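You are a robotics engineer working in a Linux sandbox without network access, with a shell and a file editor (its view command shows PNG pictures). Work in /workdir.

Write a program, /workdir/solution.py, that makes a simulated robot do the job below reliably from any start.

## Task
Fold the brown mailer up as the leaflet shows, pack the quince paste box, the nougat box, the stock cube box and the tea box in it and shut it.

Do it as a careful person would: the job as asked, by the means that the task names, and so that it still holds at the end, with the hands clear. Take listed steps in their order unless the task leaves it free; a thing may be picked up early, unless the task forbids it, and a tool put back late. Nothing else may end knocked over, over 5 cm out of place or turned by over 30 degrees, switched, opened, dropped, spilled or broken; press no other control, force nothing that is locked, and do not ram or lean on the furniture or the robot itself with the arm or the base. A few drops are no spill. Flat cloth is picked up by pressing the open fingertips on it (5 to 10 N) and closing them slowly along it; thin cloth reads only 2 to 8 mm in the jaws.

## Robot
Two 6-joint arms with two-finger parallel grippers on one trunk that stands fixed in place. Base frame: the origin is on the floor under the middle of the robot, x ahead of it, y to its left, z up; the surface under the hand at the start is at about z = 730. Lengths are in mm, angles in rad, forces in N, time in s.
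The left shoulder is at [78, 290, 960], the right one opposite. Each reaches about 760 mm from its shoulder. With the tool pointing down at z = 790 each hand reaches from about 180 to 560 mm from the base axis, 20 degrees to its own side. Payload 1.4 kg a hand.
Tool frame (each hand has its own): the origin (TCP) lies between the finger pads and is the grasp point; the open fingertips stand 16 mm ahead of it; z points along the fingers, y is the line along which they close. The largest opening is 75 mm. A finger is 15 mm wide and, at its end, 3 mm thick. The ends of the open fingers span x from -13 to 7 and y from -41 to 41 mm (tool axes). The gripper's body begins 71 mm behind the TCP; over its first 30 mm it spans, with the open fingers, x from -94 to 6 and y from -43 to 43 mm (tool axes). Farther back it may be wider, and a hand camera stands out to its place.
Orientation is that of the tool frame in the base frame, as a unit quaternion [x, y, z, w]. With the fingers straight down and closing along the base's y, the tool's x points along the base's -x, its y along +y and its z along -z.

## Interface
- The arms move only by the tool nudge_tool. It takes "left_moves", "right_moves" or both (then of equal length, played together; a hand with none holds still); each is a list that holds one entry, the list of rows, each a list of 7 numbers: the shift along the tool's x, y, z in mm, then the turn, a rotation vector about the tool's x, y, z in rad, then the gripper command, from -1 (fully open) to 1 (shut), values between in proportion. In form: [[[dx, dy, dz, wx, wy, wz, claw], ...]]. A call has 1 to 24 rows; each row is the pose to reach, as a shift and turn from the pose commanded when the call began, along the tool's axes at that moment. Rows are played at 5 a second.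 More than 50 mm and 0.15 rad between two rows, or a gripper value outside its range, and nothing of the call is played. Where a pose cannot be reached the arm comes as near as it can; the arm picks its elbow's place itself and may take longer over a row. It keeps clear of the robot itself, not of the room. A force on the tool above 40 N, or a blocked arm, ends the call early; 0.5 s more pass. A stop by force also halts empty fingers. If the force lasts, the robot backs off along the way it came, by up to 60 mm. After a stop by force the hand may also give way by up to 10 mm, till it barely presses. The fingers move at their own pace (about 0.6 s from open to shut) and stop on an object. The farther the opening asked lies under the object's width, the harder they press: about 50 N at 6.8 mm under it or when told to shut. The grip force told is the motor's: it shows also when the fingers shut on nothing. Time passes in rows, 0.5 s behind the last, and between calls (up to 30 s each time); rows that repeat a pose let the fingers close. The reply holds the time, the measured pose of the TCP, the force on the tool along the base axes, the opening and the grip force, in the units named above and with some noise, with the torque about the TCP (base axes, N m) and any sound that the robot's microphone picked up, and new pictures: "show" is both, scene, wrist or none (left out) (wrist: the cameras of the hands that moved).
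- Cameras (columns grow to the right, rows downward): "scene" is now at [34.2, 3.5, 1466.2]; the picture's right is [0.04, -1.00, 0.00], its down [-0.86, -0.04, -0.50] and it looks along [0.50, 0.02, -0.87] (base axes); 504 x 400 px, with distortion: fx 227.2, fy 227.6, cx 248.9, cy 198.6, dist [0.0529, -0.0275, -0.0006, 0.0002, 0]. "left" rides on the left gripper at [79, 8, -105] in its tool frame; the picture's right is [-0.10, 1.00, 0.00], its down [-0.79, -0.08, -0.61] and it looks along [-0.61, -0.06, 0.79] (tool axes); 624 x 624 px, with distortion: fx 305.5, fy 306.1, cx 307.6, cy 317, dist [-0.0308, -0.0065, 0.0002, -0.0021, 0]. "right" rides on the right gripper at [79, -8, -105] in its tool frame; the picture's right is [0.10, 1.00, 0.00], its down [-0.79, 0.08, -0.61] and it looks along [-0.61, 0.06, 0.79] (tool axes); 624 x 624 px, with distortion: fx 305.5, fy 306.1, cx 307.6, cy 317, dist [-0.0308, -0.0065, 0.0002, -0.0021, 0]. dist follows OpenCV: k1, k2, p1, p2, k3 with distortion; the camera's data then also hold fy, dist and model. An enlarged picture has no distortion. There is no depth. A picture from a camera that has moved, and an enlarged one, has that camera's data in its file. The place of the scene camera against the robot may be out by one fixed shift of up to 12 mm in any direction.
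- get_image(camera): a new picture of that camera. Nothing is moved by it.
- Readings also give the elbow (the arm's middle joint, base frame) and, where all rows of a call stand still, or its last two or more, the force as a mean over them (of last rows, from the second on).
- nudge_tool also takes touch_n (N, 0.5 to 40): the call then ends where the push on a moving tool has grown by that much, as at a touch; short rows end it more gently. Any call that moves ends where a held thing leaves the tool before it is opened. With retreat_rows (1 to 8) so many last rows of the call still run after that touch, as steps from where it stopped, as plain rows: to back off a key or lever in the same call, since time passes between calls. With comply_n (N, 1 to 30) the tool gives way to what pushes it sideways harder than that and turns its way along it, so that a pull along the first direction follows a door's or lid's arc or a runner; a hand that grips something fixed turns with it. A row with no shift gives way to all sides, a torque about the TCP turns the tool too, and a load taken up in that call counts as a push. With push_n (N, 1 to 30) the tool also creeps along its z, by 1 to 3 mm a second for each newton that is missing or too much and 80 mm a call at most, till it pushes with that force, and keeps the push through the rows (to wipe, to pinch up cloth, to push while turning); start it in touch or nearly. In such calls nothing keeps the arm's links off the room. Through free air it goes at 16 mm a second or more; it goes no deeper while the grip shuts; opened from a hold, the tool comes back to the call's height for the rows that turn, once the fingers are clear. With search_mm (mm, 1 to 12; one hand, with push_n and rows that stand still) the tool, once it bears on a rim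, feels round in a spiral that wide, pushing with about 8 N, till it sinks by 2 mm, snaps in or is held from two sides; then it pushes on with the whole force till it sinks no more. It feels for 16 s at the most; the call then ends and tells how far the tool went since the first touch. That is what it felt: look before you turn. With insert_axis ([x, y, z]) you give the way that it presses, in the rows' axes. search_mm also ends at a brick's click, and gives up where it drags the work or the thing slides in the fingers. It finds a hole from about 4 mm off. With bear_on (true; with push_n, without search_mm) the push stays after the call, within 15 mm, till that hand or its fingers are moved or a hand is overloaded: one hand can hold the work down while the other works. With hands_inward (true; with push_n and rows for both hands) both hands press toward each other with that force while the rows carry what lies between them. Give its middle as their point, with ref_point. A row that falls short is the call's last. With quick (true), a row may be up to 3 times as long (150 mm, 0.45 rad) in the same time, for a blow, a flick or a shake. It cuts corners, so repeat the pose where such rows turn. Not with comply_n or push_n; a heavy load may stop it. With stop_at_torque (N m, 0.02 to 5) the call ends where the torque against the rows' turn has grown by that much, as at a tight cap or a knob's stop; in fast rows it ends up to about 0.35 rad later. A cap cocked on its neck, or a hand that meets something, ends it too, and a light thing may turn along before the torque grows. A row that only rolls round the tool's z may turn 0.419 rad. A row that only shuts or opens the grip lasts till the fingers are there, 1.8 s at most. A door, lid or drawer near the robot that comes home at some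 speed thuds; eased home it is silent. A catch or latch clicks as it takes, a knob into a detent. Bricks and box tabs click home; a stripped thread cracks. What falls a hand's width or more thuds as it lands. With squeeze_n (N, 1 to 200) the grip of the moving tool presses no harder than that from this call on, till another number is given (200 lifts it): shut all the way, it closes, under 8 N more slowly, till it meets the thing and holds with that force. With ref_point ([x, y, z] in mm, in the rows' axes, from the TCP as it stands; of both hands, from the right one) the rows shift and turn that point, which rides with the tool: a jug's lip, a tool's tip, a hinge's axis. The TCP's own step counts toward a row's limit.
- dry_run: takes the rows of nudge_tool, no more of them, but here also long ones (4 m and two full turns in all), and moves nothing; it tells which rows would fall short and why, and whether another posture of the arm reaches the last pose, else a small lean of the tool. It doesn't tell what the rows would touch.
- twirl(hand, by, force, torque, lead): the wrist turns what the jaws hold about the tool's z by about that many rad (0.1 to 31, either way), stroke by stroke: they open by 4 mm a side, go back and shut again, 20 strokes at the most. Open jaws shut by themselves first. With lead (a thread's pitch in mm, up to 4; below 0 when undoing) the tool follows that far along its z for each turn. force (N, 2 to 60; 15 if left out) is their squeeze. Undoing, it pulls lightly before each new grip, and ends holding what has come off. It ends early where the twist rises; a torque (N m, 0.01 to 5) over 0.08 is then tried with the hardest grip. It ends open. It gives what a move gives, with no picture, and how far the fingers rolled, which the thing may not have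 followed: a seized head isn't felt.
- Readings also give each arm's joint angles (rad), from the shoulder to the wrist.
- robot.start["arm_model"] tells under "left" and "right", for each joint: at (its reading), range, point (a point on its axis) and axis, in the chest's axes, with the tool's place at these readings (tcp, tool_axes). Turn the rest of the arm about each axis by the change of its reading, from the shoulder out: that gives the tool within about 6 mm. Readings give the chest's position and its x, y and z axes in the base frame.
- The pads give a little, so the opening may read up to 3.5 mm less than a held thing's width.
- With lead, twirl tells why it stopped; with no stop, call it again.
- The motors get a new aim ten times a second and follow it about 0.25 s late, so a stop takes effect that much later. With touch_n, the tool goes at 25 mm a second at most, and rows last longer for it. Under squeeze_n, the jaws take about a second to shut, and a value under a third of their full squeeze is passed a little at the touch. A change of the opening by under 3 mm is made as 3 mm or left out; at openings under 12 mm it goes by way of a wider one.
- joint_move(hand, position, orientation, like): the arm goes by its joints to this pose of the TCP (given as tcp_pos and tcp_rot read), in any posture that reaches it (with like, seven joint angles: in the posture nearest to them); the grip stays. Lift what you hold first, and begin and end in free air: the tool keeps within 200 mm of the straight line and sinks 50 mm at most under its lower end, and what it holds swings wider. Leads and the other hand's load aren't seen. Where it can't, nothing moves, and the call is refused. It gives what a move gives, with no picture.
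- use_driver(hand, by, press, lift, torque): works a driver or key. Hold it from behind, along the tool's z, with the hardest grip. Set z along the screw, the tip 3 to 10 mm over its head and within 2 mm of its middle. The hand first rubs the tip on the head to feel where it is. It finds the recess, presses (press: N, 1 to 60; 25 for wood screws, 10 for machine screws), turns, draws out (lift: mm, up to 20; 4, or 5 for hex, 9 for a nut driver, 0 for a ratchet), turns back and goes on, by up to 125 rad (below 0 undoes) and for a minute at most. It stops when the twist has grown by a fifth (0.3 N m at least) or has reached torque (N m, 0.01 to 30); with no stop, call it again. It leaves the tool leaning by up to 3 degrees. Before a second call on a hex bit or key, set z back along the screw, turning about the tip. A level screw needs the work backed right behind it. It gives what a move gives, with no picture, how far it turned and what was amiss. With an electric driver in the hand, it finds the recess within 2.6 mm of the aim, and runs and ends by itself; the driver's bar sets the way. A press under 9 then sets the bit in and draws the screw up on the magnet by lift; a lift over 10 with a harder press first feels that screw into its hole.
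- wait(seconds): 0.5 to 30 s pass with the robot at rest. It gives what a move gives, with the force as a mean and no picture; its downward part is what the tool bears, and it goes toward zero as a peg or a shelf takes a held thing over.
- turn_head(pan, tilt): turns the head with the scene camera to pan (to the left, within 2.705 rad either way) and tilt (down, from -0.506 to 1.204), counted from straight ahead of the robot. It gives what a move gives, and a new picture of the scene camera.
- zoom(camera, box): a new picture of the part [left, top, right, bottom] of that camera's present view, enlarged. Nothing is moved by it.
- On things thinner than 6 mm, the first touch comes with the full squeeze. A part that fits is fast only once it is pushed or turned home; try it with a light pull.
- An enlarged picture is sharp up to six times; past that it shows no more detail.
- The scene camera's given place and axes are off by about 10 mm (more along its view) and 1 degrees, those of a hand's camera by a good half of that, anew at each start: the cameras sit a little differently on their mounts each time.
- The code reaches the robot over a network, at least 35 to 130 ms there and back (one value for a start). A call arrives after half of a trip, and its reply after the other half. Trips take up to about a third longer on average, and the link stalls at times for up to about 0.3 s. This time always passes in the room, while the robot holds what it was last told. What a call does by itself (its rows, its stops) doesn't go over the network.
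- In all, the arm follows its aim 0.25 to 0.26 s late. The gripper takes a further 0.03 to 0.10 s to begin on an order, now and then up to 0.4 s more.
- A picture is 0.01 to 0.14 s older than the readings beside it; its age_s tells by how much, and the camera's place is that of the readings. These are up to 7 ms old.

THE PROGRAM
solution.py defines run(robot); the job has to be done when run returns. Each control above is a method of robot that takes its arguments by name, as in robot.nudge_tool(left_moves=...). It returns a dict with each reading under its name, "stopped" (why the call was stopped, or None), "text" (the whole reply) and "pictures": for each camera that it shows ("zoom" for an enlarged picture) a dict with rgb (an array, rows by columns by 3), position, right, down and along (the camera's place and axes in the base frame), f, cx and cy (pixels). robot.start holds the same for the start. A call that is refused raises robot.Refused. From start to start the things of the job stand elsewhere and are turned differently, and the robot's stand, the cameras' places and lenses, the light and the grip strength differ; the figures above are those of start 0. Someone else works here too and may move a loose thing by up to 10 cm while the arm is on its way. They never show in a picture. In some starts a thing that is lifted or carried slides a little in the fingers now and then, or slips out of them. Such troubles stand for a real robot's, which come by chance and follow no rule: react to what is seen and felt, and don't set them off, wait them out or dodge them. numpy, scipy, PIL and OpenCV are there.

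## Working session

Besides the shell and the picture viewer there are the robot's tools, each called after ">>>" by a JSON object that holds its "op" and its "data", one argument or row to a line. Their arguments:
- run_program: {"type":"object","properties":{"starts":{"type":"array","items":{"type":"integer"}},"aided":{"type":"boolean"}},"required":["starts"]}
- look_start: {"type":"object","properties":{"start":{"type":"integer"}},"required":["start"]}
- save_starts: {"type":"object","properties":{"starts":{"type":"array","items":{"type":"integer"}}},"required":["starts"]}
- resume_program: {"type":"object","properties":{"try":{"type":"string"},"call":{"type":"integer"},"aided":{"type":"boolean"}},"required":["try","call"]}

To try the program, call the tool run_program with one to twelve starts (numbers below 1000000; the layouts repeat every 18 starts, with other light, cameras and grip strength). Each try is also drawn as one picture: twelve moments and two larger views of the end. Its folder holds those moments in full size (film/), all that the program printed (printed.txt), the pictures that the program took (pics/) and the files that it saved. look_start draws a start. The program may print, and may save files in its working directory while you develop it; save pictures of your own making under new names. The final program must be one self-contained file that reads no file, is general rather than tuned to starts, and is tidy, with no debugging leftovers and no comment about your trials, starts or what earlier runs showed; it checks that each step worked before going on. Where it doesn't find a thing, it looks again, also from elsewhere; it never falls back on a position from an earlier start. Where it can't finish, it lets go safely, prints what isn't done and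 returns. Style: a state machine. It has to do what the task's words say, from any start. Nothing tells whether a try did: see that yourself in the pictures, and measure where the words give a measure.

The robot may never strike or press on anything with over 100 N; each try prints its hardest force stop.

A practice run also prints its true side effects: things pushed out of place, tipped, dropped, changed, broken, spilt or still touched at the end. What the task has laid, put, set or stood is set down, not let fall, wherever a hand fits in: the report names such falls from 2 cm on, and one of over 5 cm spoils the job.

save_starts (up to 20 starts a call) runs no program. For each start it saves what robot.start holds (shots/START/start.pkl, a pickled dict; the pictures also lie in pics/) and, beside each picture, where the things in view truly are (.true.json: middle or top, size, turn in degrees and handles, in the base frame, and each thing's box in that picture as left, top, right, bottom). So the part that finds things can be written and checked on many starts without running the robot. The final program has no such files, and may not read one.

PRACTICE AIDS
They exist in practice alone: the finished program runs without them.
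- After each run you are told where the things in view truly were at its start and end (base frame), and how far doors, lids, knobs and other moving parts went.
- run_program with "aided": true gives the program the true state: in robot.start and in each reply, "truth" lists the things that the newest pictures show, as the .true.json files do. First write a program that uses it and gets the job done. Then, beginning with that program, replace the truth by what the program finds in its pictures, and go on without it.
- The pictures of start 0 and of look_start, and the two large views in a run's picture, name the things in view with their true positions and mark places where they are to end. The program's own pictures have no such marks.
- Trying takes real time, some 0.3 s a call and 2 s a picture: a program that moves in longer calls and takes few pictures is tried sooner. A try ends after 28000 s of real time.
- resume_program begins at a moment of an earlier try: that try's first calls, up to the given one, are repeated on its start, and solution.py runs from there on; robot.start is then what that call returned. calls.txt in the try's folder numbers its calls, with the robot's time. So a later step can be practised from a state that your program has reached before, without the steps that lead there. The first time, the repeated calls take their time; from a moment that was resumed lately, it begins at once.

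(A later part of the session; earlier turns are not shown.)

```bash
cd /workdir/dev; cat j_job.py | sed -n 1,420p
```

```text
# ---------------------------------------------------------------- the job

STATES = ("survey", "calibrate", "lay_out", "clear", "place", "lift", "walls", "prop", "ears", "raise_side", "roll_side", "catch_side",
          "squeeze_side", "lock_side", "pack", "rescue", "wings", "tuck", "crease", "catch_lid", "shut", "press_lid", "recover")
PLACES = {"quince paste box": (-33, 4, 0), "tea box": (33, 4, 0),           # u, v and the height of the underside
          "stock cube box": (0, 28, 19), "nougat box": (0, -21, 19)}
SHORT_OF_PLACE = {"stock cube box": 36}             # so near to the lid there is no room for the hand
WAY_IN = (((0, 0, 12),), ((0, -1, 34), (0, -8, 22), (0, -7, 15)))           # straight down, and round the box before it
CALIBRATION_POSES = ((-120, 60, 900, 0, 0, 0), (-30, 170, 850, 0, 0, 85), (-70, 190, 810, -90, 50, 0), (-160, 40, 820, -20, 45, 70),
                     (-60, -60, 830, -90, 15, -60), (-140, 0, 820, 0, 35, -50), (-30, 60, 840, -150, 25, 10), (-90, 20, 800, 0, 0, 20))
SIDE_PANELS = (" outer", " top", " inner")
SIDE_SHAPES = ((0, 0, 0), (8, 41, 0), (50, 3, 3), (52, 46, 66), (90, 85, 95))      # outer wall, top and inner wall, left alone
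LID_SHAPES = [{"lid": lid, "tuck": tuck} for lid, tuck in ((0, 0), (0, 43), (10, 75), (35, 80), (57, 80), (57, 45), (75, 95), (90, 90))]
MIDDLE = pose(None, (*BLANK_MIDDLE, 0))
ROOMY = 390                                         # at a nearer site, a side wall swings up against the robot's plate


def turn_of(base):
    return math.degrees(wrap(yaw_of(base) + math.pi / 2))


def place_of(name):
    """The pose of a packed box in the mailer's axes."""
    u, v, w = PLACES[name]
    return flat_pose(u, v, 0 if w else math.pi / 2, HALF + w + BOXES[name][2] / 2)


def hand_for(box):
    return "left" if box[1, 3] > 0 else "right"


class Job(Bench):
    """The states of the job; each does its step, checks it and gives the name of the next one."""

    def __init__(self, robot):
        super().__init__(robot)
        self.first = self.second = None             # the hands in the order in which they hold the front wall
        self.side = self.site = self.work_x = None  # the second hand's side, and where the mailer is worked on
        self.calibrated, self.locked = [], []
        self.slides, self.missed = 0, Counter()     # how often the blank was slid, and the ways that did not work
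        self.failures, self.failed = Counter(), None
        self.lid_rest = 0                           # the angle to which the lid springs back

    # ---- getting ready

    def survey(self):
        rig = self.rig
        rig.anchor(*SIDE)
        rig.play(*[Track(arm).swing(arm.joints_for(park_pose(hand)), 75).hold(2) for hand, arm in rig.arms.items()])
        for _ in range(2):
            base, match = spot_blank(rig.look(TABLE_TOP))
            eye, self.base, share = settle_eye(rig.look(corners(base, {}), 40), base)
            if match > 0.6 and share > 0.6:
                break
        else:
            raise Trouble("the flat mailer is not found")
        rig.eye = eye
        self.table = Table(rig.look(TABLE_TOP))
        return "calibrate"

    def calibrate(self):
        rig, hand = self.rig, next(hand for hand in SIDE if hand not in self.calibrated)
        side, views = SIDE[hand], []
        x, y = carry(self.base, MIDDLE[:3, 3])[:2]
        for dx, dy, z, azimuth, tilt, roll in CALIBRATION_POSES:
            goal = pose(tilted(side * azimuth, tilt, side * roll), (max(min(x, 440) + dx, 310), y + side * dy, z))
            if self.reachable(hand, goal, opening=75):
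                rig.play(self.reach(hand, goal, 75).hold(2), show="wrist")
                views.append(rig.hand_view(hand))
                views[-1].poses = panel_poses(self.base, {})
        self.park(hand)
        if self.locate() > 3:
            return "calibrate"
        count, scatter = calibrate(rig.arms[hand], views)
        if count < 4 or scatter > 1.8 or np.abs(rig.arms[hand].errors / ERROR_SPREAD).max() > 4.5:
            rig.arms[hand].set_errors(np.zeros(22))
            raise Trouble(f"the {hand} hand's pictures do not agree with the mailer")
        rig.white[hand] = np.median([view.balance() for view in views], 0)
        self.calibrated.append(hand)
        return "calibrate" if len(self.calibrated) < 2 else "lay_out"

    def lay_out(self):
        """Moves the head camera's place to where the arms say it is, and chooses where to work."""
        rig = self.rig
        drift = np.mean([arm.drift() for arm in rig.arms.values()], 0) * (1, 1, 0)
        for arm in rig.arms.values():
            arm.set_errors(arm.errors - np.r_[drift, np.zeros(19)])
        rig.eye, self.base = shifted(rig.eye, -drift), shifted(self.base, -drift)
        self.table = Table(rig.look(TABLE_TOP))
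        self.work_x = max(425, self.table.near + 105)
        nearer = 1 if turn_of(self.base) < 0 else -1
        self.side = max((nearer, -nearer), key=lambda side: min(self.site_at(side)[0, 3], ROOMY))
        self.first, self.second = ("left", "right")[::self.side]
        self.site = self.site_at(self.side)
        return "clear"

    def site_at(self, side):
        """Where on this side the flat mailer can lie for its first creases, clear of the leaflet."""
        sites = [standing(x, 166 * side, -105 * side) for x in np.arange(self.work_x - 25, 365, -3)]
        return next((site for site in sites if self.table.before_leaflet(corners(site, {})) > 20), sites[-1])

    def packing_grasp(self, name, hand, box, spare=0):
        """The grasp by which a box that lies so can be taken up to be packed, or None."""
        grasps = [flat_pose(0, 0, turn, 0) @ box_grasp(name, 31, 13 if PLACES[name][2] else 15) for turn in (0, math.pi)]
        return next((G for G in grasps if self.reachable(hand, box @ G, shifted(box @ G, UP * 45), opening=75, spare=spare)), None)

    def out_of_the_way(self, name, box, spare=4):
        """Whether a box that lies so is clear of all the folding and can be packed from there."""
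        balls, hand = box_balls(name, box), hand_for(box)
        swept = np.linspace(*[carry(T, MIDDLE[:3, 3]) for T in (self.base, self.site)], 8)
        return (np.abs(balls[:, 1]).min() > 395 and room_between(balls, np.c_[swept, np.full(8, 240)]) > 10
                and all(room_between(balls, other) > 30 for other in self.other_boxes(name))
                and self.table.within(balls) > 25 and self.packing_grasp(name, hand, box, spare) is not None)

    def places_aside(self, name, hand):
        places = (flat_pose(x, y * SIDE[hand], 0, TABLE + BOXES[name][2] / 2) for y in (435, 420, 465, 495, 525) for x in range(320, 610, 15))
        return (place for place in places if self.out_of_the_way(name, place, 10))

    def plan_clearing(self, name, hand, box, play=20):
        """A grasp on the box, for fingers that are open wider than it by so much play, and a place aside to put it, or None."""
        def possible(T):
            return self.reachable(hand, T, shifted(T, UP * 45), opening=75)

        turns = [flat_pose(0, 0, turn, 0) for turn in (0, math.pi)]
        grasps = [turn @ box_grasp(name, tilt) for tilt in (0, 15, -15, 30, -30, 42, -42, 52) for turn in turns]
        grasps = [grasp for grasp in grasps if possible(box @ grasp) and self.fits(hand, box @ grasp, BOXES[name][1] + play, name)]
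        return next(((grasp, place @ turn) for place in self.places_aside(name, hand) if grasps for grasp in grasps for turn in turns
                     if possible(place @ turn @ grasp)), None)

    def put_aside(self, name):
        """Moves a box out of the way, or, if it cannot be taken up where it lies, toward there."""
        hand, plan = hand_for(self.boxes[name]), []
        if not self.plan_clearing(name, hand, self.boxes[name]):
            place = next(self.places_aside(name, hand), pose(None, (420, 420 * SIDE[hand], 0)))
            self.drag(name, hand, place[:3, 3])
            return

        def choose_grasp(box):
            plan[:] = self.plan_clearing(name, hand, box) or ()
            if not plan:
                raise Trouble(f"no grasp is found on the {name}")
            return plan[0]

        self.pick(name, hand, choose_grasp)
        self.lay_down(name, hand, *plan)

    def clear(self):
        for name in BOXES:
            self.find_box(name)
        astray = {name: box for name, box in self.boxes.items() if not self.out_of_the_way(name, box)}
        if not astray:
            return "place"
        self.put_aside(next((name for name, box in astray.items() if self.plan_clearing(name, hand_for(box), box)), min(astray)))
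        return "clear"

    def plan_sliding(self):
        """The hand, the side and the slot by which the blank can be slid farthest toward its site, and its poses on the way."""
        turn = wrap(yaw_of(self.site) - yaw_of(self.base))
        goal = self.site @ MIDDLE @ flat_pose(0, 0, np.clip(turn, -0.12, 0.12), 0)      # the fingertip has play in the slot
        distance, angle = gap(self.base @ MIDDLE, goal)
        way = [blend(self.base @ MIDDLE, goal, share) @ inv(MIDDLE) for share in np.linspace(0, 1, 3 + int(max(distance, 120 * angle) / 24))]
        for i, base in list(enumerate(way))[1:]:
            while self.table.before_leaflet(corners(base, {})) < 15:
                way[i] = base = shifted(base, (-5, 0, 0))
        best = (0,)
        for hand, side, v, lean, flip in itertools.product(SIDE, (1, -1), (29.5, -29.5), (1, -1), (1, -1)):
            arm, keys = self.rig.arms[hand], [Frame(base, side).pose(slot_key(v, lean, flip)) for base in way]
            if self.reachable(hand, shifted(keys[0], UP * 50), keys[0], opening=14):
                q, steps = arm.solve(keys[0])[0], 0
                for key in keys[1:]:
                    raised = arm.solve(shifted(key, UP * 50), q)[1]
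                    q, miss = arm.solve(key, q)
                    if max(miss, raised) > 1 or q[2] < BENT + 0.1 or arm.body_room(q, 14) < 25:
                        break
                    steps += 1
                best = max(best, (steps / 2 ** self.missed[hand, side, (v, lean, flip)], steps, v, lean, hand, side, flip))
        if not best[0]:
            raise Trouble("no way is found to slide the flat mailer")
        _, steps, v, lean, hand, side, flip = best
        return hand, side, (v, lean, flip), way[:steps + 1]

    def at_site(self):
        distance, angle = gap(self.base, self.site)
        too_near = min(self.site[0, 3], ROOMY) - self.base[0, 3]
        return max(distance / 18, angle / 0.07, too_near / 7) < max(1, 0.25 + self.slides / 4)

    def place(self):
        self.locate()
        if self.at_site():
            return "lift"
        hand, side, slot, way = self.plan_sliding()
        self.rig.play(self.reach(hand, slot_key(*slot, w=50), 14, self.frame(hand, side)))
        if not self.undisturbed():
            return "place"
        track = self.track(hand, side).line(slot_key(*slot, w=9), step=12).hold(2).line(slot_key(*slot), step=3).press(-3 * UP, 2)
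        track.line(slot_key(*slot, du=-6), slot_key(*slot, du=6), slot_key(*slot), step=3).hold(2)
        keys, track.frame = [Frame(base, side).pose(slot_key(*slot)) for base in way], Frame()
        for A, B in zip(keys, keys[1:]):
            track.line(B, step=6, turn=0.05, force=1.5 * unit(B[:3, 3] - A[:3, 3] + 1e-6) - 3 * UP)
        self.rig.play(track.hold(2).press(SLACK, 2).line(shifted(keys[-1], UP * 50), step=15))
        self.base, self.slides = way[-1], self.slides + 1
        self.park(hand)
        self.locate()
        if gap(self.base @ MIDDLE, way[-1] @ MIDDLE)[0] > 0.6 * gap(way[0] @ MIDDLE, way[-1] @ MIDDLE)[0] + 5:
            self.missed[hand, side, slot] += 1
        return "place"

    # ---- back wall and front wall

    def lift(self):
        """One hand pins the back wall; the other pushes the front edge toward it till the base rises, and so creases it."""
        rig, hand = self.rig, self.first
        track = self.approach(self.second, back_pin(70), 0, self.side)
        rig.play(track.line(back_pin(11), step=15).hold(1).line(back_pin(2.6), step=3).press((0, -5, -16)).hold(1))
        if self.angles.get("base", 0) > 12:
            return "walls"

        def arc(tilt, r=165):
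            return front_edge(56.5 - r * cosd(tilt), r * sind(tilt))

        track = self.approach(hand, front_edge(-123, 50), 50, self.side)
        track.line(front_edge(-119, 6), step=12).line(front_edge(-119, 0), step=3).hold(1).line(front_edge(-104, 0), step=3).hold(1)
        track.line(front_edge(-109, 0), force=(0, 4, -1)).press((0, 10, -1), 2).hold(1)
        for tilt in np.arange(2.5, 71, 2.5):
            track.line(arc(tilt), force=base_load(tilt, 10, min(2, tilt / 7.5)))
        track.hold(2).line(arc(55), force=base_load(55, 5, 0), step=10).line(arc(40, 170), force=SLACK, step=10)
        rig.play(track.line(arc(40, 240)))
        self.angles["base"] = 20
        self.locate("base")
        if self.angles["base"] < 12:
            raise Trouble("the base has not risen")
        return "walls"

    def pinch_base(self):
        """Pinches the front wall while it is still in line with the risen base."""
        tilt = self.angles["base"] + 1
        track = self.reach(self.first, front_grip(tilt + 2, 0, 75, tilt + 2), 36, self.frame(self.first, self.side))
        self.rig.play(track.hold(1).line(front_grip(tilt, 0, 24, tilt), step=12).hold(1).hold(4, 0))
        self.check_pinch(self.first, "front wall")

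    def walls(self):
        """Rolls the base over the back wall to crease that, lays it down again and creases the front wall."""
        rig, hand, pin, side = self.rig, self.first, self.second, self.side
        if not self.hold:
            self.pinch_base()

        def roll(tilts, load):
            track = self.track(hand, side)
            for tilt in tilts:
                track.line(front_grip(tilt, 0, 24, tilt), step=12, force=front_load(tilt, base_load(tilt, *load(tilt))))
            return track.hold(1)

        def creasing(tilt):
            return min(10, tilt / 9, 21 - tilt / 10), 2.7

        rig.play(roll(np.linspace(self.angles["base"] + 5, 92, 8), creasing), self.track(pin, side).press((0, -3, -9), 10))
        self.angles = {"base": 92}
        rig.play(self.track(pin, side).press((0, 0, -4), 1).line(shifted(back_pin(6), (0, 20, 0)), step=10, force=SLACK)
                 .line(shifted(back_pin(33), (-35, 140, 0))))
        self.park(pin)
        peak = next((tilt for tilt in (138, 134, 130) if self.reachable(hand, self.frame(hand, side).pose(front_grip(tilt, 0, 24, tilt)))), 126)
        rig.play(roll(np.linspace(102, peak, 4), creasing).press(front_load(peak, (0, -4, -13))).hold(1))
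        track = roll(np.linspace(peak - 8, 80, 6), lambda tilt: ((tilt - 80) / 7.5, (tilt - 80) / 30))
        for tilt in range(70, -1, -10):
            moment = min(300, (80 - tilt) * 13)
            track.line(front_grip(80, 0, 24, tilt), step=12, force=front_load(80, -(2 + moment / 113 / max(cosd(tilt), 0.5)) * UP, moment))
        track.hold(1)
        for angle, moment in ((100, 300), (112, 300), (120, 300), (90, 130)):
            track.line(front_grip(angle, 0), force=front_load(angle, -6 * UP, moment)).hold(2)
        rig.play(track)
        self.check_pinch(hand, "front wall")
        self.hold, self.angles = Hold(hand, side, 0, 24), {"front": 90, "back": 65}
        self.locate("back", "lid")
        if self.angles["back"] < 52:
            raise Trouble("the back wall does not stay up")
        return "prop"

    def prop(self):
        """Bends a back ear backward as a leg, which keeps the back wall up till the first side wall holds it."""
        rig, hand, side = self.rig, self.second, self.side
        turned = [standing(self.base[0, 3], 130 * side, -60 * side), standing(self.work_x + 15, 110 * side, -35 * side)]
        self.bring(*turned)
        rig.play(self.holding(60, 10).hold(1))
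        self.angles["front"] = 62
        self.locate("back", "lid")
        start = prop_pose(0, -20)
        track = self.approach(hand, shifted(start, (35, 0, 45)), 0).line(start, step=15)
        for angle in np.linspace(0, -140, 11):
            down = np.interp(-angle, (0, 25, 60, 110), (0, 1.5, 1.5, 0))
            track.line(prop_pose(angle), force=-min(1.8, -angle / 11) * wing_push(angle) - down * UP)
        track.hold(2)
        for angle in (-120, -100, -80, -60, -45):
            track.line(prop_pose(angle), force=-max(0, (-angle - 65) / 35) * wing_push(angle))
        rig.play(track.line(shifted(prop_pose(-45), (35, 0, 45))))
        self.angles.update({hand + " back ear": -70, "back": 69})
        self.park(hand)
        self.let_go(62)
        self.angles["base"] = -3
        self.locate("base", "back", "lid")
        if self.angles["back"] < 67:
            raise Trouble("the back wall is not propped up")
        return "ears"

    # ---- ears and side walls

    def side_hand(self):
        """The hand whose side of the mailer is to be folded next."""
        return self.second if self.locked else self.first

    def fold_ear(self, hand, end):
        name, wall = (hand + " back ear", self.angles["back"]) if end > 0 else (hand + " front ear", 89)
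        first, last = self.angles.get(name, 0), 175 if end > 0 else 152
        start = ear_pose(end, wall, first, 24)
        track = self.approach(hand, shifted(start, (55, 0, 55)), 0).line(start, step=15)
        for angle in np.linspace(first, last, int((last - first) / 15) + 1):
            track.line(ear_pose(end, wall, angle), force=min(1.8, (angle - first) / 11) * ear_push(end, wall, angle))
        track.hold(2)
        for angle in (135, 115, 95, 75, 60):
            track.line(ear_pose(end, wall, angle), force=max(0, (angle - 85) / 40) * ear_push(end, wall, angle))
        self.rig.play(track.line(shifted(ear_pose(end, wall, 60), (55, 0, 55))))
        self.angles[name] = 80

    def ears(self):
        hand = self.side_hand()
        self.take_hold(OTHER[hand])
        self.bring(standing(self.work_x, 0, -8 * self.side * len(self.locked)))
        self.angles["back"] = 88 if self.locked else 80
        self.rig.play(self.holding(89, 11, 120).hold(1))
        self.locate("back", "lid")
        for end in (1, -1):
            self.fold_ear(hand, end)
        self.locate("back", "lid")
        return "raise_side"

    def raise_side(self):
        """The holding hand lifts the mailer so that a finger gets under the side wall, which then raises it."""
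        rig, hand = self.rig, self.side_hand()
        angle, lift = (87, 34) if self.locked else (82, 36)
        under = shifted(side_pose(0, 0), UP * 12)
        track = self.reach(hand, shifted(under, (55, 0, 30)), 0, self.frame(hand)).line(shifted(under, (50, 0, 0)), step=15)
        rig.play(track, self.holding(angle + 3, lift=lift))
        rig.play(self.track(hand).line(under, step=12).hold(1))
        rig.play(self.track(hand).line(side_pose(20, 26), step=8), self.holding(angle).press(front_load(angle, -13 * UP, 80)).hold(1))
        self.angles.update({hand + " outer": 14, hand + " top": 6, hand + " inner": 6})
        self.locate(hand + " outer", hand + " inner", "back", "lid")
        return self.stand_side(self.track(hand), 25)

    def stand_side(self, track, first):
        """With a fingertip behind the side wall, pushes that on from this angle till it is upright."""
        hand = self.side_hand()
        for outer in range(first, 91, 5):
            track.line(side_pose(outer, outer + min(14, outer - 19)), force=1.9 * side_push(outer + 20))
        self.rig.play(track.hold(1))
        self.rig.play(self.holding(88 if self.locked else 86, 13, 200).hold(1))
        self.angles.update({hand + " outer": 89, hand + " top": 7, hand + " inner": 6, hand + " front ear": 90, hand + " back ear": 90})
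        self.locate("back", "lid")
        return "roll_side"

    def roll_side(self):
        """Rolls the inner wall over the ears, till the fingers stand astride the double wall."""
        track = self.track(self.side_hand())
        for inner, opening in ((120, 0), (135, 10), (150, 24), (165, 36), (180, 36)):
            track.line(side_pose(90, inner, opening), opening=opening, step=6, force=7.5 * side_push(inner))
        return self.straddle_side(track.hold(1), ((36, 53, 10, 8), (33, 46, 9, 4), (29, 36, 6, 0)))

    def straddle_side(self, track, steps):
        for opening, w, down, clear in steps:
            track.line(shifted(side_fork(opening, w), clear * U), opening=opening, force=-down * UP, step=4).hold(2)
        self.rig.play(track)
        return "squeeze_side"

    def catch_side(self):
        """Gets hold again of a side wall that has sprung back, rolled over or not."""
        hand = self.side_hand()
        outer, top, inner = (self.angles[hand + name] for name in SIDE_PANELS)
        if top + inner < 60:
            start = shifted(side_pose(outer, outer + top + inner), -15 * side_push(outer))
            return self.stand_side(self.approach(hand, shifted(start, (45, 0, 0)), 0).line(start, step=12), 5 * int(outer / 5))
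        start = side_lever(outer, 18, 10)
        track = self.approach(hand, shifted(start, (35, 0, 35)), 38).line(start, step=12)
        for share in np.linspace(0, 1, 9):
            angle = outer + (90 - outer) * share
            track.line(side_lever(angle, 18), step=6, force=5 * share * side_push(angle))
        return self.straddle_side(track.hold(2).line(side_lever(90, 0), turn=0.06), ((33, 43, 8, -5), (29, 36, 6, 0)))

    def squeeze_side(self):
        """Squeezes the double wall, so lightly that the fingers can slide, and strokes the inner wall down, its tabs into their slots."""
        rig, hand = self.rig, self.side_hand()
        rig.clicks = 0
        rig.play(self.track(hand).line(side_fork(25, 27, 4), opening=25, force=SLACK, step=8).hold(2))
        if rig.lag(hand)[2] > 12:
            raise Trouble(f"the fingers are not astride the {hand} side wall")
        rig.play(self.track(hand).hold(1, 0).line(side_fork(13, 24, 7), step=2).hold(5), squeeze_n=21)
        for stroke, (push, down) in enumerate([(14, 25)] + 3 * [(16, 28)]):
            if rig.clicks > 1:
                break
            if stroke == 2:
                rig.play(self.track(hand).hold(5), squeeze_n=30)
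            track = self.track(hand).press((push, 0, 0)).press((push, 1.5, -10), 2).press((push, 3.3, -down), 8)
            rig.play(track.hold(1).press(SLACK), squeeze_n=16)
        rig.play(self.track(hand).hold(3, 30).line(side_fork(26, 75)))
        self.angles.update({hand + " outer": 90, hand + " top": 85, hand + " inner": 95})
        self.park(hand)
        if self.see_side() < 80:
            raise Trouble(f"the {hand} side wall has sprung back")
        self.angles[hand + " outer"] = 90
        self.locate("back", "lid")
        return "lock_side"

    def see_side(self):
        """Finds the shape of the side wall in work; gives the angle of its outer wall."""
        names = [self.side_hand() + name for name in SIDE_PANELS]
        self.recognise([dict(zip(names, shape)) for shape in SIDE_SHAPES], names[0], "back", "lid")
        return self.angles[names[0]]

    def lock_side(self):
        """Presses on the double wall, each time nearer to its inner edge, till the fingertips feel that edge."""
        rig, hand, way, heights = self.rig, self.side_hand(), np.array([-0.1, 0.15, -1]), []
```

```bash
cd /workdir/dev; sed -n 420,780p j_job.py; cat k_run.py
```

```text
        rig, hand, way, heights = self.rig, self.side_hand(), np.array([-0.1, 0.15, -1]), []
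        self.approach(hand, side_top(96, 80), 0)
        for u in (96, 93, 90, 87, 84, 105, 102, 99):
            rig.play(self.track(hand).line(side_top(u, 72)).hold(3))
            rig.correct(hand, 0.8)
            rig.play(self.track(hand).line(side_top(u, 68)).hold(2).line(side_top(u, 60), step=3, force=6 * way).hold(2))
            track, height = self.track(hand), rig.lag(hand)[2]
            on_top = height > max(heights, default=-5) - 2
            if on_top:
                track.press(14 * way, 2).hold(1).press(22 * way, 2).hold(3)
                heights.append(height)
            rig.play(track.press(SLACK).line(side_top(u, 80)))
            if (heights and not on_top) or rig.lag(hand)[2] < -12:
                break
        self.park(hand)
        if self.see_side() < 80 or not (heights and rig.clicks > 1 or self.failures["lock_side"]):
            raise Trouble(f"the {hand} side wall is not locked")
        self.angles.update({hand + " outer": 90, hand + " top": 89, hand + " inner": 91, "back": 88})
        self.locked.append(hand)
        if len(self.locked) == 2:
            self.bring(self.packing_site("left"))
        self.let_go(87)
        self.locate("back", "lid")
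        return "ears" if len(self.locked) < 2 else "pack"

    # ---- packing

    def packing_site(self, hand):
        """Where the mailer stands for this hand to lay a box lengthwise: turned so that the wrist passes the lid."""
        return standing(self.work_x, 0, 27 * SIDE[hand])

    def push_back(self, hand, tool):
        """With the front finger, pushes the box just laid in back against the back wall."""
        def finger(v, roll):
            R = rot(U * math.radians(roll)) @ (inv(self.base) @ tool)[:3, :3]
            return touching(R, (7, -np.sign(R[1, 1]) * 27.5, 16), (0, v, 28))

        track = self.track(hand, 1).line(finger(-35, 13), step=5)
        for v in range(-30, 13, 6):
            track.line(finger(v, np.interp(v, (-35, 0), (13, 25))))
        self.rig.play(track.hold(2).line(finger(-2, 25), step=5).line(shifted(finger(-2, 25), (0, -20, 70)), step=12))

    def next_box(self):
        return next((name for name in PLACES if name not in self.packed), None)

    def off_walls(self, point):
        """The way to a point from the nearest one within the mailer's walls."""
        u, v, _ = carry(inv(self.base), point)
        return self.base[:3, :2] @ (u - np.clip(u, -95, 95), v - np.clip(v, -56.5, 56.5))

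    def pack(self):
        rig, name = self.rig, self.next_box()
        if name is None:
            return "wings"
        self.locate("lid")
        near = spot_box(rig.look(TABLE_TOP), name)
        if np.linalg.norm(self.off_walls(near)) < 75 if near is not None else name not in self.boxes:
            return "rescue"
        self.find_box(name)
        hand, w = hand_for(self.boxes[name]), PLACES[name][2]
        if self.packing_grasp(name, hand, self.boxes[name], 2) is None:
            self.put_aside(name)
            return "pack"
        distance, angle = gap(self.base, self.packing_site(hand))
        if (w and angle > 0.12) or distance > 30:
            self.take_hold(hand)
            self.bring(self.packing_site(hand))
            self.let_go(89)
            self.locate("lid")

        def choose_grasp(box):
            grasp = self.packing_grasp(name, hand, box)
            if grasp is None:
                raise Trouble(f"no grasp is found on the {name}")
            return grasp

        self.lay_in(name, hand, self.pick(name, hand, choose_grasp))
        self.locate("lid")
        if box_shown(rig.look(corners(self.base, self.angles)), name, self.base @ self.packed[name]) < 0.5:
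            del self.packed[name]
            raise Trouble(f"the {name} does not lie in its place")
        return "pack"

    def lay_in(self, name, hand, grasp):
        """Lays the carried box into the mailer and parks the hand."""
        rig, w = self.rig, PLACES[name][2]
        tail, place = -SIDE[hand] * U if w else slope(0), shifted(place_of(name), (0, -SHORT_OF_PLACE.get(name, 0), 0))
        tool = min((place @ flat_pose(0, 0, turn, 0) @ grasp for turn in (0, math.pi)), key=lambda T: T[:3, 2] @ tail)
        for _ in range(3):
            rig.play(self.reach(hand, shifted(self.base @ tool, UP * (72 - w)), rig.arms[hand].opening).hold(1), carrying=True)
            self.check_grip(hand, name)
            if self.undisturbed():
                break
        tool = self.base @ tool
        rig.play(rig.track(hand).line(shifted(tool, UP * (72 - w)), step=8), carrying=True)
        self.set_down(hand, tool, np.array(WAY_IN[name == "nougat box"]) @ self.base[:3, :3].T)
        rig.play(rig.track(hand).hold(3, BOXES[name][1] + 5))
        if name in SHORT_OF_PLACE:
            self.push_back(hand, tool)
        else:
            rig.play(rig.track(hand).line(shifted(tool, UP * (75 - w)), step=12))
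        self.packed[name] = place_of(name)
        self.park(hand)

    def rescue(self):
        """Takes a box that has fallen into the mailer or against it aside again, or draws it to where it lies flat and free."""
        rig, name = self.rig, self.next_box()
        near, (_, width, height) = spot_box(rig.look(TABLE_TOP), name), BOXES[name]
        u, v, _ = (0, 0, 0) if near is None else carry(inv(self.base), near)
        hands = list(SIDE)[::1 if u < 0 else -1]
        views = [self.look_down(hands[0], carry(self.base, (u + step, min(v, 15), 0))) for step in (-40, 40)]
        self.park(hands[0])
        top = spot_top(views, name, carry(self.base, (u, v, 0)))
        if top is None:
            self.find_box(name)
            return "pack"
        box, place = fit_box(views[0], name, top - UP * height), self.base @ place_of(name)
        self.boxes[name] = pose(None, top - UP * height / 2) if box is None else box
        if box is not None and max(np.divide(gap(like(box, place), place), (8, 0.15))) < 1:
            self.packed[name] = inv(self.base) @ self.boxes.pop(name)
            return "pack"
        for hand in hands if box is not None and self.failures["rescue"] % 2 == 0 else ():
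            plan = self.plan_clearing(name, hand, box, 10)
            if plan:
                rig.play(self.reach(hand, shifted(box @ plan[0], UP * 60), width + 12).hold(2))
                self.take_up(name, hand, plan[0])
                self.lay_down(name, hand, *plan)
                return "pack"
        outward = self.off_walls(top)
        self.drag(name, hands[0], top + 80 * unit(outward) if outward.any() else place[:3, 3], max(35, TABLE + 95 - top[2]))
        return "pack"

    # ---- shutting

    def twist_wing(self, hand, first):
        """Pinches a wing and turns it about its crease, as a push on the flat wing would bend the lid instead."""
        self.rig.play(self.approach(hand, wing_pinch(first, 72), 36).line(wing_pinch(first), step=12).hold(1).hold(4, 0))
        self.check_pinch(hand, "wing")
        track = self.track(hand)
        for angle in (*np.linspace(first + 6, 70, 10), 70, 58, 46, 35):
            track.line(wing_pinch(angle), force=np.r_[SLACK, -140 * UP * (len(track.rows) < 12)])
        self.rig.play(track.hold(3, 30).line(wing_pinch(35, 72)))
        self.angles[hand + " wing"] = 33

    def wings(self):
        """Folds a wing, and presses it nearly flat on the lid so that it springs back to a right angle."""
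        rig, hand = self.rig, next((hand for hand in SIDE if self.angles.get(hand + " wing", 0) < 82), None)
        if hand is None:
            return "tuck"
        self.take_hold(OTHER[hand])
        name, site = hand + " wing", standing(self.work_x - 12, 0, 0)
        if gap(self.base, site)[0] > 12 or gap(self.base, site)[1] > 0.06:
            self.bring(site)
        rig.play(self.holding(89, 10, 250).hold(1))
        self.locate("lid")
        if self.angles.get(name, 0) < 30:
            self.twist_wing(hand, self.angles.get(name, 0))
        first = self.angles[name]
        track = self.approach(hand, wing_pose(first, off=18, r=72), 50).line(wing_pose(first, off=18), step=15)
        for angle in np.linspace(first, 120, 8):
            push = min(3.6, (angle - first) / 8)
            track.line(wing_pose(angle, give=2 * push * cosd(angle)), force=push * wing_push(angle), step=8)
        for angle, opening, push in ((130, 38, 3), (142, 28, 2), (152, 20, 1), (159, 15, 0)):
            track.line(wing_pose(angle, opening, 1.5), opening=opening, force=push * wing_push(110), step=5).hold(1)
        rig.play(track.hold(3))
        track = self.track(hand).line(wing_pose(130, 42), opening=42, step=8).line(wing_pose(90, 58, 9), opening=58, step=10)
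        rig.play(track.hold(1).line(shifted(wing_pose(90, 58, 9), (60, 0, 25))))
        self.angles[name] = 88
        self.park(hand)
        self.let_go(89)
        self.see_wing(name)
        if self.angles[name] < 82:
            raise Trouble(f"the {name} is not folded")
        return "wings"

    def see_wing(self, name):
        self.recognise([{name: angle} for angle in (0, 30, 60, 88)], "lid", name)

    def tuck(self):
        rig, hand = self.rig, "right"
        rig.play(self.approach(hand, tuck_pinch(0, 75), 40).line(tuck_pinch(0), step=12).hold(1).hold(4, 0))
        self.check_pinch(hand, "tuck flap")
        track = self.track(hand).press(tuck_load(0, 0, 4), 2)
        for tuck in range(8, 89, 8):
            track.line(tuck_pinch(tuck), force=tuck_load(tuck, min(220, tuck * 20), 4, min(2.2, tuck / 10)))
        track.hold(2)
        for tuck in (76, 65, 54, 44):
            track.line(tuck_pinch(tuck), force=tuck_load(tuck, (tuck - 44) * 5, (tuck - 44) / 11))
        rig.play(track.hold(3, 40).line(tuck_pinch(44, 75)))
        self.angles["tuck"] = 43
        return "crease"

    def cornering(self, track, corner, steps):
        """Leads a track through these steps of a way to take the corner between the tuck and the lid."""
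        for step in steps:
            T, opening, load = corner(*step)
            track.line(T, opening=opening, step=5, force=load)
        return track

    def crease(self):
        """Folds the tuck farther, till its corner with the lid is cradled between the fingertips."""
        start, opening, _ = corner_press(0, 43, 44, 8, 8)
        track = self.approach("right", shifted(start, UP * 20), opening).line(start, step=10)
        self.cornering(track, corner_press, [(1, 45, 44, 8), (6, 50, 44, 8), (11, 56, 44, 8), (14, 62, 44, 8), (16, 68, 44, 8), (17, 74, 43, 7),
                                             (17, 80, 42, 6), (17, 86, 41, 4), (16, 92, 40), (15, 98, 39), (14, 104, 38), (13, 110, 37),
                                             (12, 118, 36), (12, 126, 35)])
        self.rig.play(self.cornering(track, corner_cradle, [(12, 132), (15, 132), (19, 132)]).hold(1))
        self.angles["lid"] = 19
        return "shut"

    def see_lid(self):
        """From above, the lid hardly changes the mailer's outline: a hand's camera looks at it from the side."""
        self.rig.play(self.reach("right", LID_VIEW, 75, self.frame("right")).hold(2), show="wrist")
        view = self.rig.hand_view("right")
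        self.park("right")
        base, self.angles, _ = best_fit(view, [(self.base, {**self.angles, **shape}) for shape in LID_SHAPES], ("lid", "tuck"))
        self.angles["lid"] = min(self.angles["lid"], 90)
        return self.angles["lid"], self.angles["tuck"]

    def catch_lid(self):
        """Cradles the corner again, with the tuck creased already; the other hand keeps the mailer from sliding back."""
        self.lid_rest = lid = self.angles["lid"] = self.angles["lid"] - 2
        tuck = min(self.angles["tuck"], 95)
        if lid > 20 and self.reachable("left", self.frame("left").pose(back_stop(76, 5))):
            track = self.approach("left", back_stop(85, 45), 0).line(back_stop(76, 12), step=12).line(back_stop(66, 10), step=3)
            self.rig.play(track.hold(1).line(back_stop(66, 4), step=2).press(-8 * UP).hold(1))
        steps = [(lid, angle, np.clip((angle - tuck) / (132 - tuck), 0, 1), np.interp(lid + angle, (105, 135), (12, 0)), lid)
                 for angle in np.linspace(tuck - 15, 132, 12)]
        start, opening, _ = corner_cradle(*steps[0])
        track = self.approach("right", shifted(start, UP * 35), opening).line(start, step=8)
        self.rig.play(self.cornering(track, corner_cradle, steps).hold(1))
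        return "shut"

    def shut(self):
        """Brings the tuck's end in behind the front wall, lets it spring against that and swings the finger away from it."""
        rig, hand, cradle = self.rig, "right", functools.partial(corner_cradle, rest=self.lid_rest)
        swing = [((lid - 3.5, 132), (lid, 132)) for lid in np.arange(67, self.angles["lid"] + 3, -7)[::-1]]
        self.angles.update(lid=40, tuck=85)
        if rig.lag(hand)[2] < -10:
            raise Trouble("the lid has slipped from the fingers")
        for steps in (*swing, ((69, 127, 0.8), (70, 122, 0.6)), ((70, 116, 0.5), (70, 110, 0.4))):
            rig.correct(hand)
            rig.play(self.cornering(self.track(hand), cradle, steps).hold(1))
        rig.correct(hand)
        track = self.cornering(self.track(hand), cradle, ((70, 104, 0.3), (70, 98, 0)))
        for lid, pitch in ((72, 68), (75, 82), (79, 95)):
            track.line(lid_press(lid, pitch), opening=55, step=4, force=-4 * UP).hold(2)
        return self.press_down(track)

    def press_lid(self):
        """Comes down on a lid that is nearly shut."""
        start = lid_press(self.angles["lid"], 100)
        return self.press_down(self.approach("right", shifted(start, UP * 35), 55).line(start, step=6))

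    def press_down(self, track):
        rig, shut = self.rig, lid_press(90, 100)
        rig.play(track.line(lid_press(84, 100), step=4, force=-6 * UP).hold(2).line(shut, step=4, force=-8 * UP).hold(5))
        rig.play(self.track("right").press(SLACK).line(shifted(shut, UP * 15), step=4).line(shifted(shut, UP * 110)),
                 self.track("left").press(SLACK))
        self.angles.update(lid=60, tuck=90)
        self.free("left")
        if self.see_lid()[0] < 84:
            raise Trouble("the lid does not stay shut")
        return "done"

    # ---- after a step has failed

    def stop_work(self, keep_hold=False):
        """Takes the force off both hands and frees them, the one that holds the front wall last."""
        rig = self.rig
        rig.rest(0.5)
        rig.anchor(*SIDE)
        rig.take_over()
        holder = self.hold.hand if self.hold else self.first or "left"
        self.free(OTHER[holder])
        if not (keep_hold and self.hold and self.pinches(holder)):
            self.free(holder)

    def recover(self):
        """Frees the hands, sees what shape the mailer has and gives the state to go on from."""
        stage = STATES.index(self.failed)
        self.stop_work(keep_hold=STATES.index("prop") <= stage <= STATES.index("lock_side") and not self.failures["recover"])
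        if stage <= STATES.index("place"):
            if self.failed != "survey":
                self.locate()
            return self.failed
        if stage <= STATES.index("prop"):
            return self.recover_walls()
        if stage <= STATES.index("lock_side"):
            return self.recover_side()
        if self.failed in ("pack", "rescue"):
            self.locate("lid")
            return "pack"
        if self.failed == "wings":
            for hand in SIDE:
                self.see_wing(hand + " wing")
            return "wings"
        return self.recover_lid()

    def recover_walls(self):
        leg = self.second + " back ear"
        if not self.hold:
            shapes = ((0, 0, 0), (20, 0, 0), (45, 0, 0), (65, 0, 0), (65, 0, 62), (0, 35, 62), (-2, 67, 62))
            self.recognise([dict(zip(("base", "back", "front", leg), (*shape, 0))) for shape in shapes], "base", "back")
            if self.angles["back"] > 67:
                self.angles[leg] = -70
                return "ears"
            if self.angles["front"]:
                self.angles["back"] += self.angles["base"]
                self.take_hold(self.first, (self.side, 0))
        if self.hold:
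            self.locate("back", "lid")
            return "prop" if self.angles["back"] > 52 else self.tip_back()
        if self.angles["base"] < 3:
            self.angles = {}
            return "clear"
        self.angles["back"] = 0
        if self.angles["base"] > 12 and not self.at_site():
            self.pinch_base()
            self.slide(self.first, [self.site], 0)
            self.free(self.first)
            self.locate("base")
        return "lift"

    def tip_back(self):
        """Lays a back wall that has sunk down on the table again, to crease it anew."""
        self.bring(self.site)
        tilt, track = max(self.angles["back"], 20), self.track(self.first, self.side)
        for share in np.linspace(0.2, 1, 5):
            track.line(front_grip(89 + share * (tilt - 27), 0, 24, share * tilt), step=12)
        self.rig.play(track.hold(1))
        self.angles = {"base": tilt, "front": 62}
        self.locate("base")
        return "lift"

    def recover_side(self):
        if len(self.locked) == 2:
            if self.hold:
                self.let_go(87)
            self.locate("back", "lid")
            return "pack"
        outer = self.see_side()
        if outer < 15:
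            if self.hold:
                self.let_go(87 if self.locked else 62)
            return "ears"
        if not self.hold:
            self.take_hold(OTHER[self.side_hand()])
        self.rig.play(self.holding(88 if self.locked else 86, 13, 200).hold(1))
        self.locate(*self.loose)
        return "catch_side" if outer < 80 else "lock_side"

    def recover_lid(self):
        self.recognise(LID_SHAPES)
        lid, tuck = self.see_lid()
        if lid < 20 and tuck < 55:
            return "tuck" if tuck < 28 else "crease"
        return "catch_lid" if lid < 67 else "press_lid"


# ---------------------------------------------------------------- the state machine

PATIENCE = 4                                        # how often a state may fail


def work(job, state):
    visits = Counter()
    while state != "done":
        visits[state] += 1
        try:
            if visits[state] > 20:
                raise Trouble("the step does not come to an end")
            state = getattr(job, state)()
        except (Trouble, job.rig.robot.Refused, ValueError) as trouble:
            print(f"{state}: {trouble}")
            job.failures[state] += 1
            job.failed = job.failed if state == "recover" else state
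            if job.failures[state] > PATIENCE:
                return give_up(job)
            state = "recover"
    print("The mailer is folded, packed and shut.")


def give_up(job):
    for _ in range(2):
        try:
            job.stop_work()
            break
        except (Trouble, job.rig.robot.Refused, ValueError) as trouble:
            print(f"letting go: {trouble}")
    print(f"Not done: the step '{job.failed}' and those after it.")


def run(robot):
    work(Job(robot), "survey")
```

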